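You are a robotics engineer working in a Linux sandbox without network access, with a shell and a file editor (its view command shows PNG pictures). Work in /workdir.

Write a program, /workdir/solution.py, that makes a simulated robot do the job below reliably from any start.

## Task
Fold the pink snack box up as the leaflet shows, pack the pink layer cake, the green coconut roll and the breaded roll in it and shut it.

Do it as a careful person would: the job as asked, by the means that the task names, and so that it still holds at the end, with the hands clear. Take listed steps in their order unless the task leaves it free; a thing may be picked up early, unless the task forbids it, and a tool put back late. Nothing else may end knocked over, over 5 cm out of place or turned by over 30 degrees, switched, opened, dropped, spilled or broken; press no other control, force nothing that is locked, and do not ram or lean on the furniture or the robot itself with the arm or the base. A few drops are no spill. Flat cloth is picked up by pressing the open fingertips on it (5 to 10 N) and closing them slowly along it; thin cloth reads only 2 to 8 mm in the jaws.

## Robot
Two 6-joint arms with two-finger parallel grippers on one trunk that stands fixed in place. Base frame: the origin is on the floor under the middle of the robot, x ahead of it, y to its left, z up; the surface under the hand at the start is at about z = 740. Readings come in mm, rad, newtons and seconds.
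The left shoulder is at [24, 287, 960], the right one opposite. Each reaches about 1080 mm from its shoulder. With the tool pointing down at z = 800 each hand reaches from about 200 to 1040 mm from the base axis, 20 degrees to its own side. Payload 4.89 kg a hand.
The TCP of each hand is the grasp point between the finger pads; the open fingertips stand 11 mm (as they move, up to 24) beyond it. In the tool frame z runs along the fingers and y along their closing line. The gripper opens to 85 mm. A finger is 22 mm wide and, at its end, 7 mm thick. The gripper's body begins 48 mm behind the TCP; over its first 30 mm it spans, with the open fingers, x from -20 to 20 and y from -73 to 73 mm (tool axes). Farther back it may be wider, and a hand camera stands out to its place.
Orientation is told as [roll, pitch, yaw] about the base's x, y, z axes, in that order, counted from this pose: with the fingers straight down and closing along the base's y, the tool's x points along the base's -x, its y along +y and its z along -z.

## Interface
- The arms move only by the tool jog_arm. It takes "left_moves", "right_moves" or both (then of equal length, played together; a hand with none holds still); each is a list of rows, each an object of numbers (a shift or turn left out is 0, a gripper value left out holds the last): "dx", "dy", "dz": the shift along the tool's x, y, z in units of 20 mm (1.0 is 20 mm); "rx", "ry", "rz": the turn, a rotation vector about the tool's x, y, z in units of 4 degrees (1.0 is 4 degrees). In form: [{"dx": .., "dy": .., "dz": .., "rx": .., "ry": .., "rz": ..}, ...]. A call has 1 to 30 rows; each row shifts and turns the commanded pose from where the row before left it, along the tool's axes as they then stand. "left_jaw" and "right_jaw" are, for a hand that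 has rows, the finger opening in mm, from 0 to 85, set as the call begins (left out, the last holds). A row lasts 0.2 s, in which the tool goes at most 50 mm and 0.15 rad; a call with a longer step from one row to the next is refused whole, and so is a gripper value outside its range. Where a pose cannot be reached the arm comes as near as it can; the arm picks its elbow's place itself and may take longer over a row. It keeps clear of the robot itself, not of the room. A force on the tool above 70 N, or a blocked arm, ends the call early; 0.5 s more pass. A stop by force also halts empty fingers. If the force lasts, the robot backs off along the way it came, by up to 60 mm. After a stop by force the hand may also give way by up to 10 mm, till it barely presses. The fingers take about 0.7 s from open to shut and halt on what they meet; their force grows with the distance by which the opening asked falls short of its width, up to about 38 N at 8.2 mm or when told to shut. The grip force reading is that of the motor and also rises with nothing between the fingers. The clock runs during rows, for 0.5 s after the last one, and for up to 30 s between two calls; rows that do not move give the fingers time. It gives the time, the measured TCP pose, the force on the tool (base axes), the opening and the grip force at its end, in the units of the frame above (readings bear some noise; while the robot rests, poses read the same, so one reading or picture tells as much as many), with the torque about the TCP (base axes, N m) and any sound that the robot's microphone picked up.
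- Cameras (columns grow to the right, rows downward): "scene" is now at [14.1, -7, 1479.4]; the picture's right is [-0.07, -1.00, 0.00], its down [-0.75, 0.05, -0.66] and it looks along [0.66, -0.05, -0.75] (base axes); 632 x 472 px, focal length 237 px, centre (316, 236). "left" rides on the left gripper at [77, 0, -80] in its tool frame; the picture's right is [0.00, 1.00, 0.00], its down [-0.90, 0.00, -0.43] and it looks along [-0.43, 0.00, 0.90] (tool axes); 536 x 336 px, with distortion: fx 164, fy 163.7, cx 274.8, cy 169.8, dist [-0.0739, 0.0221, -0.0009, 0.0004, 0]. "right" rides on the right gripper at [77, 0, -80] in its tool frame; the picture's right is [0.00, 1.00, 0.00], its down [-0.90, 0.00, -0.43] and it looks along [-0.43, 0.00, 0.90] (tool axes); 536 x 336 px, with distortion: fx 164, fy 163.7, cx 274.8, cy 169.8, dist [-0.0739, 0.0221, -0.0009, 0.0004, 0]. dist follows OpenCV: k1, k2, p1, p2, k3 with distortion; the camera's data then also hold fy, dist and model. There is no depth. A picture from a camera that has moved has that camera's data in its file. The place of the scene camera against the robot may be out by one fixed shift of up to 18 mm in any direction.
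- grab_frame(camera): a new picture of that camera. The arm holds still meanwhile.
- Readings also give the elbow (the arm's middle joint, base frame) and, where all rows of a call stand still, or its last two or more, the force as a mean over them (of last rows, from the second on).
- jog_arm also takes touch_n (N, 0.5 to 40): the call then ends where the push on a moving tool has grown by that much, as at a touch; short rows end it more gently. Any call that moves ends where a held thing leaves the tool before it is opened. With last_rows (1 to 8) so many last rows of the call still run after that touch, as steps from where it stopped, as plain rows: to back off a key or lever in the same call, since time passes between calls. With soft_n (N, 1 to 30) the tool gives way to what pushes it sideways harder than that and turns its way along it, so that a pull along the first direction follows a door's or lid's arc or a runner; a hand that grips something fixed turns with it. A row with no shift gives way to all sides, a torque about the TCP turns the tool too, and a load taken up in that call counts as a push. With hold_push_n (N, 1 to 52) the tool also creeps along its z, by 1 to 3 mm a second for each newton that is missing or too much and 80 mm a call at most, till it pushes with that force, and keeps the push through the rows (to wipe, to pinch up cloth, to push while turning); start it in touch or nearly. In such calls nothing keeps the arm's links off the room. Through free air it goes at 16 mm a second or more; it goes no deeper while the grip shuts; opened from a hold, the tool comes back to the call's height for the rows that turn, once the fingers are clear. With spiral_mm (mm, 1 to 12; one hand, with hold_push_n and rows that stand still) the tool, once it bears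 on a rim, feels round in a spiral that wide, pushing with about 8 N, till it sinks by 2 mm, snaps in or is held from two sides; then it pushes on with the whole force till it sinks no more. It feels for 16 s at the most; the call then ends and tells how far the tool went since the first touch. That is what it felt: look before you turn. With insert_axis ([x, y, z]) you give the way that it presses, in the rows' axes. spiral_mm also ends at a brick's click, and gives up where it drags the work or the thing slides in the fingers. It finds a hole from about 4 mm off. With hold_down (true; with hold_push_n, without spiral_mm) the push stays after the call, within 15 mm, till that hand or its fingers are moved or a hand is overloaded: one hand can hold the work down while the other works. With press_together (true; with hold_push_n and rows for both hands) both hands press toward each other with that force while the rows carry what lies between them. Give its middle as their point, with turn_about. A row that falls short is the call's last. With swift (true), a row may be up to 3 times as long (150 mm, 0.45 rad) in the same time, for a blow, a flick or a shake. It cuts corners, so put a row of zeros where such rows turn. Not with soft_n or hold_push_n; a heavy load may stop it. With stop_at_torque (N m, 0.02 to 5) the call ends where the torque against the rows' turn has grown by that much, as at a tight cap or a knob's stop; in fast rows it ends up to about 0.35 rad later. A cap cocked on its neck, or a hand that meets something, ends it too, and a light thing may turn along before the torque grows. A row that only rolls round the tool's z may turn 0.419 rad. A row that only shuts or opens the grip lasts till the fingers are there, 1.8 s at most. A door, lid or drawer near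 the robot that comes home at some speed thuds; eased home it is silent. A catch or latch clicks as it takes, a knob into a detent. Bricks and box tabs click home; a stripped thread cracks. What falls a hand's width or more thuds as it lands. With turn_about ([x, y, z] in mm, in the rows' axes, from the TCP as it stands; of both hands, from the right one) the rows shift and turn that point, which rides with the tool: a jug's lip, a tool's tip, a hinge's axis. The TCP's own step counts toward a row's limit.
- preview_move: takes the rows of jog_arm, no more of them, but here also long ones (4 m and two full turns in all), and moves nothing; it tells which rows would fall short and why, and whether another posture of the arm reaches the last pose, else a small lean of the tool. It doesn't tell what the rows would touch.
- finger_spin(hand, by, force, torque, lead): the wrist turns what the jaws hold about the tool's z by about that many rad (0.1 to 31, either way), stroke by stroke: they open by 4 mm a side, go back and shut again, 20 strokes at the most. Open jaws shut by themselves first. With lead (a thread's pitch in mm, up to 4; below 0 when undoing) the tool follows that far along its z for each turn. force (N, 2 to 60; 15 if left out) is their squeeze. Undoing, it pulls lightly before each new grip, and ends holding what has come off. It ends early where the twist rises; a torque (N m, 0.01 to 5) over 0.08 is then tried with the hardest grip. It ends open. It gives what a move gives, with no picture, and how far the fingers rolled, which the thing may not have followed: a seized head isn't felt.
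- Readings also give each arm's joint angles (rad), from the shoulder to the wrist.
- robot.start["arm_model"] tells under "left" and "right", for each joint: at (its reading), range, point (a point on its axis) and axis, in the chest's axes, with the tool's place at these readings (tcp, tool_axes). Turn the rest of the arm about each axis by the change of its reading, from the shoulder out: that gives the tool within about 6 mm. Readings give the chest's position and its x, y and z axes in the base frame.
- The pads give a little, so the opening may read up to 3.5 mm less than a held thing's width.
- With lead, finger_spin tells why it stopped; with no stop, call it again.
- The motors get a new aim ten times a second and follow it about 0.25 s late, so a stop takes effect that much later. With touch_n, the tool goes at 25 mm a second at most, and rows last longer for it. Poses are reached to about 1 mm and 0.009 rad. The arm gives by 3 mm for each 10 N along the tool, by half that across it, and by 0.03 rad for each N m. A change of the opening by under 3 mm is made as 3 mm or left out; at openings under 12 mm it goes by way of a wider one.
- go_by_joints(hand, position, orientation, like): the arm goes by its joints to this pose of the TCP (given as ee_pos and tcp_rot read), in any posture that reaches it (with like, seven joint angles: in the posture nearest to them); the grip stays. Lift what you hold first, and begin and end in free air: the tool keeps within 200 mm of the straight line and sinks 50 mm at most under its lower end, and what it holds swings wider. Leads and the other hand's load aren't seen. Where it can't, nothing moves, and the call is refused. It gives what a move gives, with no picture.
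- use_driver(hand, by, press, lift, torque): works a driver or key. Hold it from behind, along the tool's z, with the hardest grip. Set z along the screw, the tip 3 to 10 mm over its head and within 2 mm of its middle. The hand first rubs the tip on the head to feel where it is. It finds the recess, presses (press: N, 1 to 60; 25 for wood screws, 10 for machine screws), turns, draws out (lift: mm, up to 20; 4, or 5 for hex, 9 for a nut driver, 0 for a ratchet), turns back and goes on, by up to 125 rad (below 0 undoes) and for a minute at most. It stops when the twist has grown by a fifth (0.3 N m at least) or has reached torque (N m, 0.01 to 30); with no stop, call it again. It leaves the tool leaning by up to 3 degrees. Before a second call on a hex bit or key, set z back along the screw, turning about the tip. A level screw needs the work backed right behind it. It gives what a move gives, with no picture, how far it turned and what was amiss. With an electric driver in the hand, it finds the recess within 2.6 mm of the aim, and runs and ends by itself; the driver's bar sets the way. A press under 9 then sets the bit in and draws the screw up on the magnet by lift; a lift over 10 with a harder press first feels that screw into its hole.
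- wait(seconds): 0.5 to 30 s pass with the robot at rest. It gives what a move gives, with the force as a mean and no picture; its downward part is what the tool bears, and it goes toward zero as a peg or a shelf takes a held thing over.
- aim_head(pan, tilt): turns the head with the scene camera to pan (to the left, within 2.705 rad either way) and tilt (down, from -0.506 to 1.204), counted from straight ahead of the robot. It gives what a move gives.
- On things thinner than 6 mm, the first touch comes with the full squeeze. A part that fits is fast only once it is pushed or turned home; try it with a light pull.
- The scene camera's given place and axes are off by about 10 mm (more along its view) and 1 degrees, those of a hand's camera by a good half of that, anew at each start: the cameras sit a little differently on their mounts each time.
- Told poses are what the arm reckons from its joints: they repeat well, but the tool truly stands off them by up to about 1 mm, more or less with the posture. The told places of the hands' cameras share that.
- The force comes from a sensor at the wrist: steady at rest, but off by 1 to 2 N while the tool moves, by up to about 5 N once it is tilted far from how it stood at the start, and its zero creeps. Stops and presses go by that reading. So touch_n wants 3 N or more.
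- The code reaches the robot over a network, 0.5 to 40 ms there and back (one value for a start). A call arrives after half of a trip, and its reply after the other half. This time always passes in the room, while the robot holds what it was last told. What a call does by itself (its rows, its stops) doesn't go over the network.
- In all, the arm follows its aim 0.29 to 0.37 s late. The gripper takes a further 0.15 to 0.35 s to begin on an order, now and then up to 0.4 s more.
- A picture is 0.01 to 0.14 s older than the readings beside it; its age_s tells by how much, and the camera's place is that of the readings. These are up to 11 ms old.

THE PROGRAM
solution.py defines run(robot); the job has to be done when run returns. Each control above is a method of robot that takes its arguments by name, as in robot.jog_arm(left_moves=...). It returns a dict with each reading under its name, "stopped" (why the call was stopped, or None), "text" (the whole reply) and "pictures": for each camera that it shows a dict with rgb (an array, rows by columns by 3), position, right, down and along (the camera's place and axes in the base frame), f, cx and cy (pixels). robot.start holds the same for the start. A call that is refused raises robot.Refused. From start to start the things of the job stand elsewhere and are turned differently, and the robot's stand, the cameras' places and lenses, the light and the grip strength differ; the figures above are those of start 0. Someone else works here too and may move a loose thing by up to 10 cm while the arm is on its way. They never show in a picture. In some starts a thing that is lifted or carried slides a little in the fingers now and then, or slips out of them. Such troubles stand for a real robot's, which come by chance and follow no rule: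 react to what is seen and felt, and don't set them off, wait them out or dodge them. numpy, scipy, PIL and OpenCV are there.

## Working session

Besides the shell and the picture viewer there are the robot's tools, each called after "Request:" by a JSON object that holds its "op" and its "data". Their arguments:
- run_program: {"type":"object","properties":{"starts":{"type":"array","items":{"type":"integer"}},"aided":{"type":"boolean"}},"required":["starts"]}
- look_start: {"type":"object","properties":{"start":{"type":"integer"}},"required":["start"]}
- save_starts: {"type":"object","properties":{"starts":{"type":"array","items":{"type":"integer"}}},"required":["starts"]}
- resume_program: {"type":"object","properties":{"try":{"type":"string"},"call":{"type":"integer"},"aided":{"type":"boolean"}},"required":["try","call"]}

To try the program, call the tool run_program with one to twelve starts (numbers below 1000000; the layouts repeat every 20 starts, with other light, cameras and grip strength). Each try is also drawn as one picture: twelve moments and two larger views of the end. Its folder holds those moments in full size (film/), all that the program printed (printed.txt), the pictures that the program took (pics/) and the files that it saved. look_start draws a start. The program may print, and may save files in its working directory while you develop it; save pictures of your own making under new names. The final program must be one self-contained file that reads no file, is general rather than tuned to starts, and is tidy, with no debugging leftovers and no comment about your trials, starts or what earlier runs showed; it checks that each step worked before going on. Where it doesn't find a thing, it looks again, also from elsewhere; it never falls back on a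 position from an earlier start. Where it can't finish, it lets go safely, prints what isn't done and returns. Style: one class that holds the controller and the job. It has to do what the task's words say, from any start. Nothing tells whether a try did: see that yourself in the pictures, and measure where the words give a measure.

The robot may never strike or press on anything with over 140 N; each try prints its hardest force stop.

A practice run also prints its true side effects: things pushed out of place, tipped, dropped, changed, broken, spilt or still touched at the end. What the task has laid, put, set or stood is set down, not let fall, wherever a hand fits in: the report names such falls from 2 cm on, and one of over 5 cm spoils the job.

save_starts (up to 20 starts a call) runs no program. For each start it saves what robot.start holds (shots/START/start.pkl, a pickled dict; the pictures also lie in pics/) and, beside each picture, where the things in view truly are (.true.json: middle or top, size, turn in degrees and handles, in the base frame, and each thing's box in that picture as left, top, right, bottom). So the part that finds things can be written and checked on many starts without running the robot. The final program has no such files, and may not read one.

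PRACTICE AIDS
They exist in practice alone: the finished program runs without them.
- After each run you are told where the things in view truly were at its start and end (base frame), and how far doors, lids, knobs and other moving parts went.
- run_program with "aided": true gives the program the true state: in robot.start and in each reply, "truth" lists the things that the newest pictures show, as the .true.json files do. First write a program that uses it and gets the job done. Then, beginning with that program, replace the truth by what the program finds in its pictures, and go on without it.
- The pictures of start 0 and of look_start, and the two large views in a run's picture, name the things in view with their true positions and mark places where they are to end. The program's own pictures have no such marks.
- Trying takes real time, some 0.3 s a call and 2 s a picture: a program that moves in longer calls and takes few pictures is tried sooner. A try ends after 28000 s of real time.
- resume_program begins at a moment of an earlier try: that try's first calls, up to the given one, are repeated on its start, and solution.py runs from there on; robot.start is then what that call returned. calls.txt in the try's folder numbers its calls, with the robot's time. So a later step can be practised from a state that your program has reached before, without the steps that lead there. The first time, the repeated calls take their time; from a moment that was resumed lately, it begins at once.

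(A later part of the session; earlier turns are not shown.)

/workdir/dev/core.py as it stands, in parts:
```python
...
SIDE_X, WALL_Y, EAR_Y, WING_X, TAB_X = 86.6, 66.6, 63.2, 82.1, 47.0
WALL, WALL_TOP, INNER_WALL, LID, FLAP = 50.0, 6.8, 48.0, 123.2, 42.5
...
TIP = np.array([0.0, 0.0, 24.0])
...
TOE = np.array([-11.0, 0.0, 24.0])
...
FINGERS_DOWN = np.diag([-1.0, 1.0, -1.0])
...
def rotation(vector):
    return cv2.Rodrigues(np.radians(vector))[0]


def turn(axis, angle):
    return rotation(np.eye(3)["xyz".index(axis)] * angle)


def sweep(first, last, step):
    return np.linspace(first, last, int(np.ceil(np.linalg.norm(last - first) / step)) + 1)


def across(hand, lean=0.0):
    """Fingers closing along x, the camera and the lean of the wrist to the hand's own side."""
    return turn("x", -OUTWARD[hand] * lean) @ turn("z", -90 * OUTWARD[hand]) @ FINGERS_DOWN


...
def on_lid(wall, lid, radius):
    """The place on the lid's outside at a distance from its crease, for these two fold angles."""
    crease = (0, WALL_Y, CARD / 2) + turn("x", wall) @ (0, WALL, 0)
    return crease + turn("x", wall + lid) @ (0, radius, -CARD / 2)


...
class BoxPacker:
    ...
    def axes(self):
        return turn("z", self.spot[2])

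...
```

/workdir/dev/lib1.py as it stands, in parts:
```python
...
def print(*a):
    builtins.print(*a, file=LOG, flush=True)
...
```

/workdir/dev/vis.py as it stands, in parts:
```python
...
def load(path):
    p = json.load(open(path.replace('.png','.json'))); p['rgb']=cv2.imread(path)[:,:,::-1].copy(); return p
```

View /workdir/v/leaf_big2.png

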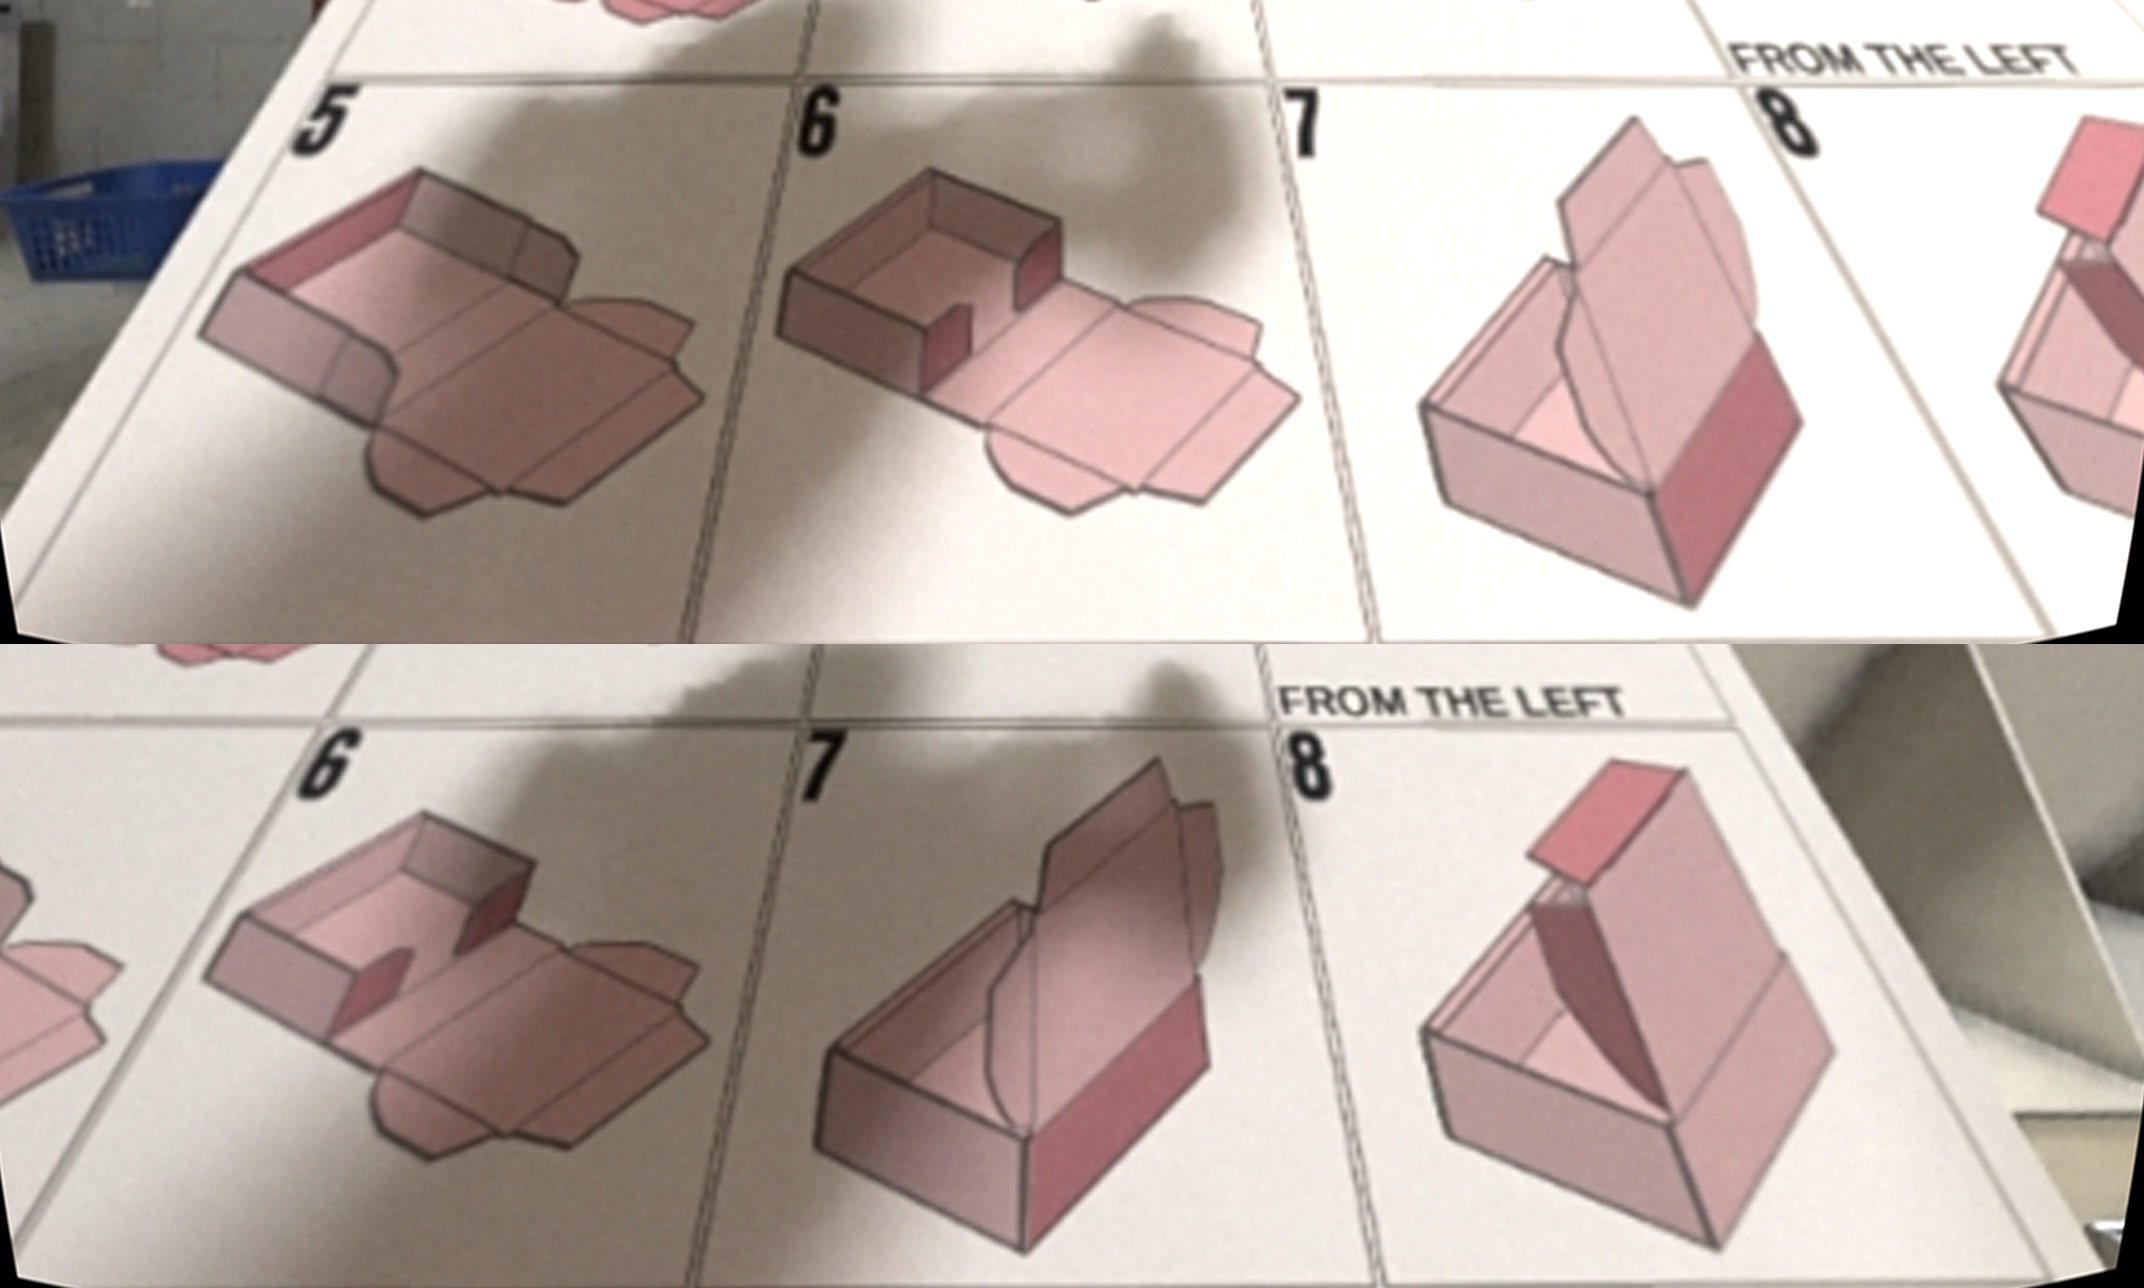

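```bash
cd /workdir; cp solution.py dev/solution_069.py; cp dev/core.py dev/core_069.py; md5sum dev/solution_069.py; cat dev/aid.py; cat dev/ed.py dev/pr dev/sm dev/mont dev/vis.py dev/ends.py; diff dev/core.py solution.py; ls runs | tr '\n' ' ' | tail -c 1500
```

```text
c2c01c3b8e4f0198d2c3e48b975ee55e  dev/solution_069.py


# ---- development aids
import pickle, time, base64
np.set_printoptions(precision=1, suppress=True, linewidth=200)
LOG = open('log.txt', 'w'); CALLS = open('all.txt', 'w')
TN = {n: 'pink snack box ' + n.replace('near', 'left').replace('far', 'right').replace('wing', 'lid wing').replace('flap', 'lid flap') for n in PANELS}
SHORT = {n: ''.join(w[0] for w in n.split()).upper() if ' ' in n else n.upper()[:3] for n in PANELS}
SHORT.update({'far wing': 'FWG', 'near wing': 'NWG'})
def fmt(v, p=0): return ','.join('%.*f' % (p, x) for x in v)
class Proxy:
    def __init__(self, robot, dev, first): self.r, self.dev, self.n = robot, dev, first
    def __getattr__(self, name):
        a = getattr(self.r, name)
        if name in ('start', 'Refused'): return a
        def call(**k):
            self.n += 1
            r = a(**k); self.dev.note(r)
            return r
        return call
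class Dev(BoxPacker):
    KEEP = ('aims', 'tare', 'mounts', 'balance', 'spot', 'work_spot', 'folds', 'loose', 'holder', 'clicks')
    def __init__(self, robot, saved=None):
        self.truth = {}; self.told = {}; self.seen = {}; self.shots = 0
        super().__init__(Proxy(robot, self, 0))
        if saved:
            saved = pickle.loads(base64.b64decode(saved))
            self.robot.n = saved.pop('n'); places = saved.pop('snack_places')
            self.snack_places = {s: places[s.name] for s in SNACKS if s.name in places}
            self.state = saved.pop('state'); self.__dict__.update(saved)
        self.note(robot.start)
    def note(self, r):
        t = r.get('truth') or []
        if isinstance(t, dict): t = t['things']
        self.seen = {x['name']: x for x in t}
        self.truth.update(self.seen)
    def slim(self): return {k: v for k, v in self.state.items() if k not in ('pictures', 'truth')}
    def attempt(self, step, *a):
        d = {k: getattr(self, k) for k in self.KEEP}
        d.update(n=self.robot.n, state=self.slim(), snack_places={s.name: p for s, p in self.snack_places.items()})
        pickle.dump(d, open('at%d.pkl' % self.robot.n, 'wb'))
        self.say('==', step.__name__, *[getattr(x, 'name', x) for x in a], 'call', self.robot.n)
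        return super().attempt(step, *a)
    def take_reply(self, r):
        super().take_reply(r)
        print(self.robot.n, '%.1f' % r['time_s'], *['%s %s e%s f%s' % (h[0], self.pose(h)[0], self.pose(h)[0] - self.pose(h, commanded=True)[0], self.force(h)) for h in ('left', 'right')], r['right_gripper_width'], r['right_finger_force'], file=CALLS, flush=True)
        odd = [l for l in r['text'].split('\n') if l and not l.startswith(('time_s', 'left', 'right', 'chest', 'head', 'stops so far'))]
        if odd: self.say('TEXT', str(odd)[:150])
    def say(self, *a):
        print('%.0f' % self.state['time_s'], *a, file=LOG, flush=True)
    def true_spot(self):
        b = self.seen.get('pink snack box')
        return np.array([*b['centre'][:2], b['yaw']]) if b else None
    def angles(self):
        out = []
        for n, s in SHORT.items():
            x = self.seen.get(TN[n])
            if x and abs(x['now'] - self.told.get(s, 0)) > 1.5:
                self.told[s] = x['now']; out.append('%s=%.0f' % (s, x['now']))
        b = self.true_spot()
        if b is not None:
            v = '(%s)' % fmt(b)
            if v != self.told.get('box'): out.append(v)
            self.told['box'] = v
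        return ' '.join(out)
    def log(self, tag, hand, point=TIP):
        self.say(' .', tag, fmt(self.pose(hand, point)[0], 1), 'L', fmt(self.force('left')), 'R', fmt(self.force('right')), self.angles())
    def look(self, cam):
        v = super().look(cam); self.shots += 1; self.cam = cam
        pic = dict(v.lens); pic['png'] = cv2.imencode('.png', np.asarray(pic.pop('rgb'), np.uint8))[1]
        pickle.dump(dict(pic=pic, cam=cam, truth=dict(self.truth), seen=list(self.seen), state=self.slim(), **{k: getattr(self, k) for k in self.KEEP}), open('s%03d.pkl' % self.shots, 'wb'))
        return v
    def fit_box(self, view, *a, **k):
        t0 = time.process_time(); ok = super().fit_box(view, *a, **k); t = self.true_spot()
        tr = lambda n: '/%.0f' % self.seen[TN[n]]['now'] if TN[n] in self.seen else ''
        self.say(' fit', self.shots, self.cam[0], '' if ok else 'FAILED', fmt(self.spot, 1) if t is None else 'err ' + fmt(self.spot - t, 1), *['%s %.0f%s' % (SHORT[n], self.folds[n], tr(n)) for n in self.loose])
        return ok
    def calibrate(self, hand):
        super().calibrate(hand); t = self.true_spot()
        self.say(' cal', hand, fmt(self.spot, 1) if t is None else 'err ' + fmt(self.spot - t, 1), 'mount', fmt(self.mounts[hand], 1), 'bal', fmt(self.balance[hand], 2))
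    def find_table_edge(self):
        r = super().find_table_edge(); self.say(' edge', self.shots, fmt(r)); return r
    def spot_snack(self, view, snack, near, span):
        r = super().spot_snack(view, snack, near, span); t = self.seen.get(snack.name)
        s = 'none' if r is None else fmt([*r[0][:2], r[1]])
        if t: s += ' true ' + fmt([*self.to_box(np.array(t['centre'], float)), (t['yaw'] - self.spot[2] + 30) % 180 - 120])
        self.say(' snack', self.shots, snack.name[:5], s, 'c%.2f' % self.contrast)
        return r
P='/workdir/dev/core.py'
s=open(P).read()
def rep(a,b,n=1):
    global s
    assert s.count(a)>=1 and (n==0 or s.count(a)==n),(s.count(a),a)
    s=s.replace(a,b); open(P,'w').write(s)
def between(a,b,new):
    global s
    i=s.index(a); j=s.index(b,i+1); s=s[:i]+new+s[j:]; open(P,'w').write(s)
#!/bin/bash
d=$(ls -d /workdir/runs/* | tail -${1:-1} | head -1); echo $d; cut -c1-${2:-200} $d/log.txt | sed 's/\.0,/,/g; s/  */ /g'
#!/bin/bash
cd /workdir; for d in runs/$1_*; do echo "--- $d"; grep -E "SETBACK|FAILED|TEXT" $d/log.txt | grep -v "click, click" | sed 's/the force on the tool changed.*/touch/' | cut -c1-130 | head -${2:-8}; done
#!/usr/bin/env python3
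import sys, glob, pickle, cv2, numpy as np, os
d = sorted(glob.glob('/workdir/runs/*'))[-int(os.environ.get('N', 1))]
fs = [d + '/' + n + '.pkl' for n in sys.argv[1:]] or sorted(glob.glob(d + '/*.pkl'), key=os.path.getmtime)
ims = [cv2.resize(pickle.load(open(f, 'rb'))['rgb'], (536, 336)) for f in fs]
for im, f in zip(ims, fs): cv2.putText(im, os.path.basename(f)[:-4], (5, 15), 0, .5, (255, 255, 0))
k = 2 if len(ims) <= 4 else 3
while len(ims) % k: ims.append(ims[0] * 0)
cv2.imwrite('/workdir/v/a.png', np.vstack([np.hstack(ims[i:i + k]) for i in range(0, len(ims), k)])[:, :, ::-1])
import numpy as np, cv2, pickle, json, glob
def project(pic, P):
    d = np.asarray(P, float) - pic['position']
    z = d @ np.asarray(pic['along']); x = d @ np.asarray(pic['right']) / z; y = d @ np.asarray(pic['down']) / z
    r2 = x*x+y*y
    if 'dist' in pic:
        k1,k2,p1,p2,k3 = pic['dist']
        g = 1+k1*r2+k2*r2*r2+k3*r2**3
        x, y = x*g+2*p1*x*y+p2*(r2+2*x*x), y*g+p1*(r2+2*y*y)+2*p2*x*y
    uv = np.stack([pic['f']*x+pic['cx'], pic.get('fy',pic['f'])*y+pic['cy']], -1)
    uv[z<=1] = -1e4
    return uv
def load(path):
    p = json.load(open(path.replace('.png','.json'))); p['rgb']=cv2.imread(path)[:,:,::-1].copy(); return p
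import sys,glob,cv2,numpy as np
ims=[]
for d in sorted(sum([glob.glob(f'/workdir/runs/{r}_*') for r in sys.argv[1:]],[])):
    p=sorted(glob.glob(d+'/pics/*_right.png'))
    a,b=[cv2.imread(f) for f in (p[-4],p[-1])]
    im=np.hstack([a[60:270,150:400],b[100:310,150:400]]); im=np.clip(im*1.25,0,255).astype(np.uint8)
    cv2.putText(im,d.split('start')[-1],(4,16),0,0.55,(0,255,255),1,cv2.LINE_AA); ims.append(im)
while len(ims)%3: ims.append(ims[0]*0)
cv2.imwrite('/workdir/v/a.png',np.vstack([np.hstack(ims[i:i+3]) for i in range(0,len(ims),3)]))
461d460
<         self.merits = merits
535d533
<         self.contrast = np.max(contrast)
581d578
<                 self.log("notch", hand)
586d582
<             self.log("slid", "left")
663d658
<             self.log("pried %.0f" % push, hand, point)
680d674
<         self.log("creased", hand, point)
700d693
<         self.log("ear", hand)
721d713
<         self.log("lifted", "right", TOE)
735d726
<         self.log("raised", "right", TOE)
743d733
<         self.log("level", "right", TOE)
746d735
<             self.log("dip%d" % dip, "right", HEEL)
755d743
<             self.log("in", "right", HEEL)
760d747
<         self.log("seated", "right")
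802d788
<         self.log("lifted", "left", TOE)
818d803
<         self.log("up", "left", TOE)
842d826
<             self.say("grip", opening, self.state["right_gripper_width"], "%.2f" % np.mean(squeezes))
850d833
<         self.say("between pads %.2f" % np.median(between_pads))
890d872
<             self.say("room", room)
914d895
<         self.log("down", "right")
972d952
<         self.log("swung", "left", TOE)
980d959
<         self.log("low", "left", HEEL)
982d960
<         self.log("push", "right", TOE)
984d961
<         self.log("lower", "left", HEEL)
986d962
<         self.log("lean", "right", TOE)
988d963
<         self.log("shut", "left", HEEL)
991d965
<         self.log("free", "left", HEEL)
999d972
<         self.log("press", "left", HEEL)
1024,1025c997
<             except Setback as setback:
<                 self.say("SETBACK", step.__name__, setback)
---
>             except Setback:
002_start0 003_start0 004_start0 005_start0 006_start0 007_start0 008_start0 009_start0 010_start19 011_start19 012_start19 013_start19 014_start19 015_start12 015_start19 016_start19 017_start19 018_start19 019_start19 020_start19 021_start19 022_start19 023_start19 024_start19 025_start19 026_start19 027_start19 028_start19 029_start19 030_start19 031_start19 032_start0 033_start0 034_start0 035_start0 036_start0 037_start0 038_start0 039_start0 040_start0 041_start0 042_start0 043_start0 044_start0 045_start1 046_start1 047_start0 048_start0 050_start2 050_start7 051_start7 052_start3 052_start4 052_start5 052_start6 053_start5 054_start4 054_start8 055_start0 055_start7 056_start0 057_start0 057_start7 058_start14 058_start5 059_start15 059_start3 059_start5 059_start8 060_start15 061_start15 062_start101 062_start102 062_start104 062_start106 062_start107 062_start109 062_start110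 063_start109 064_start109 065_start109 066_start100 066_start111 066_start112 066_start113 066_start116 066_start117 066_start118 066_start119 066_start127 067_start109 068_start203 068_start205 068_start207 068_start208 068_start209 068_start214 068_start215 068_start228 069_start300 069_start301 069_start302 069_start304 069_start306 069_start310 069_start311 069_start312 069_start313 069_start316 069_start317 069_start318 
```

```bash
cd /workdir; ls -d runs/*/at*.pkl | sed 's/at[0-9]*.pkl//' | uniq -c | tail -22; head -5 runs/069_start300/calls.txt; wc -l runs/069_start300/calls.txt; ls --time-style=full-iso -ld runs/06[5-9]_* | awk '{print $7,$9}' | cut -c1-8,19-; nproc; free -g | head -2
```

```text
     19 runs/059_start8/
      1 runs/060_start15/
      1 runs/061_start15/
     19 runs/062_start101/
     19 runs/062_start102/
     19 runs/062_start104/
     19 runs/062_start106/
     15 runs/062_start107/
     15 runs/062_start109/
     19 runs/062_start110/
      1 runs/063_start109/
      6 runs/064_start109/
     19 runs/066_start100/
     19 runs/066_start111/
     19 runs/066_start112/
     19 runs/066_start113/
     19 runs/066_start116/
     19 runs/066_start117/
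     19 runs/066_start118/
     19 runs/066_start119/
     19 runs/066_start127/
      5 runs/067_start109/
1 1.8 s jog_arm
2 1.9 s grab_frame
3 5.5 s jog_arm
4 8.7 s jog_arm
5 8.7 s grab_frame
446 runs/069_start300/calls.txt
15:42:40 runs/065_start109
15:42:49 runs/066_start100
15:42:49 runs/066_start111
15:42:49 runs/066_start112
15:42:49 runs/066_start113
15:42:49 runs/066_start116
15:42:49 runs/066_start117
15:42:49 runs/066_start118
15:42:49 runs/066_start119
15:42:49 runs/066_start127
16:18:45 runs/067_start109
16:48:44 runs/068_start203
16:47:33 runs/068_start205
16:46:53 runs/068_start207
16:47:16 runs/068_start208
16:47:21 runs/068_start209
16:47:15 runs/068_start214
16:48:08 runs/068_start215
16:48:06 runs/068_start228
17:14:59 runs/069_start300
17:16:53 runs/069_start301
17:17:48 runs/069_start302
17:15:19 runs/069_start304
17:16:44 runs/069_start306
17:16:18 runs/069_start310
17:17:27 runs/069_start311
17:15:14 runs/069_start312
17:15:41 runs/069_start313
17:15:20 runs/069_start316
17:18:01 runs/069_start317
17:16:41 runs/069_start318
2
               total        used        free      shared  buff/cache   available
Mem:               3           0           3           0           0           3
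```

```bash
cd /workdir; grep -v " snack \|grip\|between\|room" runs/066_start100/log.txt | cut -c1-170 | sed -n '45,125p'; ls runs/066_start100/at*.pkl | tr '\n' ' '; python - <<'E'
import pickle
s=pickle.load(open('/workdir/shots/0/start.pkl','rb'))
import json
print(json.dumps(s['arm_model']['left'])[:1800])
E
cat shots/0/*scene*.true.json 2>/dev/null | head -c 100; ls shots/0
```

```text
359  . seated 0.0,-62.1,51.7 L 2,-2,31 R -1,-1,41 FW=90 WT=93 IW=86
364  fit 23 r  err 0.9,-2.6,-0.5 FW 90/89 WT 90/93 IW 90/86
364 == lock_front_wall call 169
364 == fold_back_ear near call 169
377  fit 24 r  err -0.5,-2.4,-0.8
389  fit 25 l  err -0.8,-0.7,-0.6
405  . ear -60.3,34.3,12.1 L 0,0,1 R 1,-1,20 NBE=164
411  fit 26 l  err -0.6,-0.4,-0.6 NBE 95/96
411 == fold_back_ear far call 192
427  . ear 59.7,34.7,12.4 L -1,0,0 R 0,-1,21 FBE=161 NBE=96
433  fit 27 l  err -0.5,-0.3,-0.5 FBE 95/95
433 == fold_wing near call 200
443  fit 28 r  err 0.3,-2.6,0.5 FBE 95/95
458  fit 29 l  err -1.0,-0.5,0.4 FBE 95/95
478  . pried 15 -117.2,200.0,18.0 L -15,0,5 R 8,1,31 FBE=95 NWG=33 (593,34,-2)
497  . creased -49.5,200.4,14.6 L -1,-1,2 R 8,0,32 NWG=160 (592,34,-2)
507  fit 30 l  err -0.1,-0.4,0.4 NWG 94/94
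507 == fold_wing far call 235
527  . pried 17 117.6,200.8,21.9 L 14,0,4 R -8,-1,35 FWG=32 NWG=94 (592,35,-1)
545  . creased 49.7,199.5,15.0 L 1,0,2 R -7,-1,35 FWG=159 (593,35,-1)
556  fit 31 l  err -0.6,-1.1,-0.5 FWG 93/94
556 == fold_flap call 254
574  . pried 17 1.2,277.0,21.0 L 2,18,5 R -1,-9,33 FLA=30 FWG=94
586  . creased 0.5,228.4,32.5 L 1,3,0 R -1,-8,32 FLA=114
593  fit 32 l  err -1.0,-0.5,-0.5 FLA 63/63
593 == lift_lid call 273
605  fit 33 r  err -0.2,-2.8,-0.4 FLA 63/63
614  fit 34 l  err -0.4,1.0,-0.4 FLA 64/63
630  . lifted 0.6,206.0,86.9 L 1,5,2 R -0,-1,21 LID=40 FLA=104 (593,34,-1)
636  fit 35 l  err -0.4,0.2,-0.5 LID 19/18
636 == raise_back_wall call 295
661  . up -1.3,9.6,132.2 L 1,2,-1 R 0,-1,21 BW=89 LID=38 FLA=64 (593,35,-1)
674  fit 36 l  err -0.0,-0.6,-0.5 BW 46/46 LID 22
681 == pack pink layer cake -48.0 call 310
683  fit 37 r  err -0.2,-2.7,-0.6
707  fit 42 r  err 0.2,-1.5,-0.3
713  . down -46.8,5.5,9.4 L 1,0,-1 R -0,1,-1 BW=46
719  fit 43 r  err -0.2,-2.6,-0.5
719 == pack green coconut roll 0.0 call 337
723  fit 44 r  err -0.2,-2.3,-0.4
747  fit 49 r  err -0.2,-2.1,0.0
752  . down 0.1,7.8,9.1 L 1,-0,-1 R 0,0,-1 LID=22
758  fit 50 r  err -0.3,-2.5,-0.5
758 == pack breaded roll 48.0 call 365
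762  fit 51 r  err -0.1,-2.6,-0.7
788  fit 56 r  err -0.4,-2.1,-0.5
793  . down 48.4,5.8,9.6 L 1,0,-1 R 0,0,1 
799  fit 57 r  err -0.2,-2.7,-0.4
799 == check_packed pink layer cake green coconut roll breaded roll call 393
801  fit 58 r  err -0.1,-2.7,-0.4
801 == shut_lid call 395
808  fit 59 r  err -0.1,-2.4,-0.4
820  fit 60 l  err -0.2,-0.1,-0.5
834  . swung 1.0,28.5,82.1 L -0,2,0 R -0,-2,13 BW=91 LID=53
840  . low 1.4,42.5,63.4 L 1,3,2 R -1,1,-1 LID=67
845  . push 0.5,-50.3,52.3 L 0,3,5 R -2,-2,2 FLA=109 (593,34,-1)
847  . lower 1.4,43.4,61.0 L -0,1,7 R -2,-2,2 BW=89 LID=73 FLA=107 (593,35,-1)
849  . lean 0.2,-50.6,56.9 L -0,2,6 R -0,-1,-1 
852  . shut 1.6,44.3,56.9 L -1,3,7 R -1,-3,-1 BW=87 LID=84 FLA=102 FBE=89 NBE=89 (594,35,-1)
860  . free 1.6,43.6,54.8 L 1,1,2 R -0,1,-1 LID=88 FLA=91
864  fit 61 r  err -0.6,-2.6,-0.8 BW 86/87 LID 89/88 FLA 88/91
880  . press -0.2,-25.9,52.8 L 1,0,-0 R -1,2,-1 LID=92 FLA=87
899  fit 62 r  err -0.6,-2.8,-0.7 BW 88 LID 90/92 FLA 88/87
runs/066_start100/at0.pkl runs/066_start100/at109.pkl runs/066_start100/at118.pkl runs/066_start100/at134.pkl runs/066_start100/at169.pkl runs/066_start100/at192.pkl runs/066_start100/at200.pkl runs/066_start100/at235.pkl runs/066_start100/at254.pkl runs/066_start100/at273.pkl runs/066_start100/at295.pkl runs/066_start100/at31.pkl runs/066_start100/at310.pkl runs/066_start100/at337.pkl runs/066_start100/at365.pkl runs/066_start100/at393.pkl runs/066_start100/at395.pkl runs/066_start100/at79.pkl runs/066_start100/at99.pkl {"at": [0.26773, 0.37193, 0.0, 1.46293, 1.83713, 1.57237, 0.26669], "range": [[-2.96706, 2.96706], [-1.65806, 1.95477], [0.0, 0.0], [0.03491, 2.86234], [-1.15192, 4.76475], [-2.96706, 2.96706], [-3.05433, 3.05433]], "point": [[60.0, 420.0, 0.0], [23.5, 286.9, 0.0], [23.5, 286.9, 0.0], [207.1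, 372.4, 395.9], [572.0, 272.3, 293.7], [538.4, 149.8, 293.6], [635.2, 123.4, 193.9]], "axis": [[0.0, 0.0, -1.0], [0.2645, 0.9644, 0.0], [0.0, 0.0, 0.0], [0.2645, 0.9644, 0.0], [-0.2645, -0.9644, 0.0], [0.9644, -0.2645, 0.0024], [-0.0027, -0.0009, 1.0]], "slides": [false, false, false, false, false, false, false], "tcp": [635.5, 123.6, 51.8], "tool_axes": [[-1.0, 0.001, -0.0027], [0.001, 1.0, 0.0009], [0.0027, 0.0009, -1.0]]}
pics
start.pkl
```

```bash
cd /workdir; python - <<'E'
import json,glob,pickle,numpy as np
for s in range(20):
    fs=glob.glob(f'shots/{s}/pics/*scene*.true.json')
    if not fs: continue
    t=json.load(open(fs[0])); t=t['things'] if isinstance(t,dict) else t
    if s==0:
        for x in t:
            if not x['name'].startswith('pink snack box '): print({k:v for k,v in x.items() if k!='box'})
    out=[]
    for x in t:
        if 'leaf' in x['name'] or 'stand' in x['name']: out.append((x['name'],x.get('centre'),x.get('size'),x.get('yaw')))
    print(s,out)
for d in sorted(glob.glob('runs/06[26]_*')):
    f=sorted(glob.glob(d+'/at*.pkl'),key=lambda p:int(p.split('at')[-1][:-4]))
    print(d,pickle.load(open(f[2],'rb'))['work_spot'].round(0), end='; ')
E
```

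```text
{'name': 'pink snack box', 'centre': [639.0, 79.0, 741.0], 'size': [173.0, 133.0, 3.0], 'yaw': 4.0, 'tilt': 0, 'foot_top_z': [740.0, 743.0]}
{'name': 'pink layer cake', 'centre': [565.0, -247.0, 754.0], 'size': [66.0, 32.0, 21.0], 'yaw': -90.0, 'tilt': 0, 'foot_top_z': [744.0, 765.0]}
{'name': 'green coconut roll', 'centre': [640.0, -241.0, 755.0], 'size': [72.0, 30.0, 22.0], 'yaw': -86.0, 'tilt': 0, 'foot_top_z': [744.0, 766.0]}
{'name': 'breaded roll', 'centre': [715.0, -236.0, 755.0], 'size': [70.0, 32.0, 22.0], 'yaw': -82.0, 'tilt': 0, 'foot_top_z': [744.0, 766.0]}
0 []
1 []
2 []
3 []
4 [('leaflet', [924.0, 40.0, 873.0], [420.0, 193.0, 265.0], -90.0)]
5 []
6 []
7 []
8 []
9 []
10 []
11 [('leaflet', [924.0, 40.0, 873.0], [420.0, 193.0, 265.0], -90.0)]
12 []
13 []
14 []
15 []
16 []
17 []
18 []
19 []
runs/062_start101 [592.  69.   0.]; runs/062_start102 [594.  68.   0.]; runs/062_start104 [591.  28.   0.]; runs/062_start106 [593.  58.   0.]; runs/062_start107 [593. -55.   0.]; runs/062_start109 [593.  37.   0.]; runs/062_start110 [593.  52.   0.]; runs/066_start100 [591.  32.   0.]; runs/066_start111 [592.  59.   0.]; runs/066_start112 [593.  14.   0.]; runs/066_start113 [592.  60.   0.]; runs/066_start116 [591.  44.   0.]; runs/066_start117 [591.  38.   0.]; runs/066_start118 [594.  54.   0.]; runs/066_start119 [591.  50.   0.]; runs/066_start127 [593. -54.   0.]; 
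```

View /workdir/runs/066_start100/film.png

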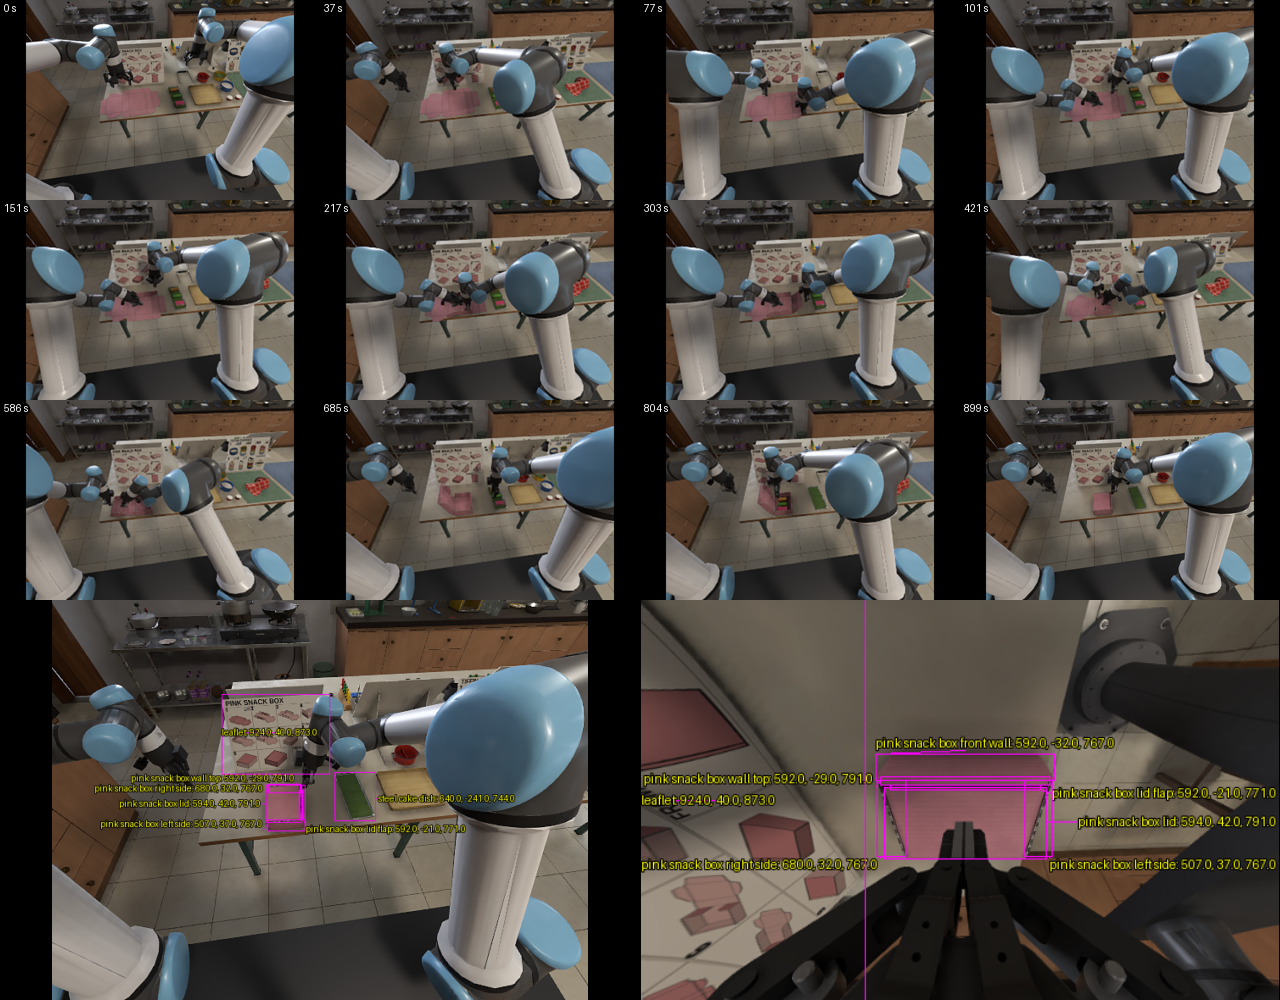

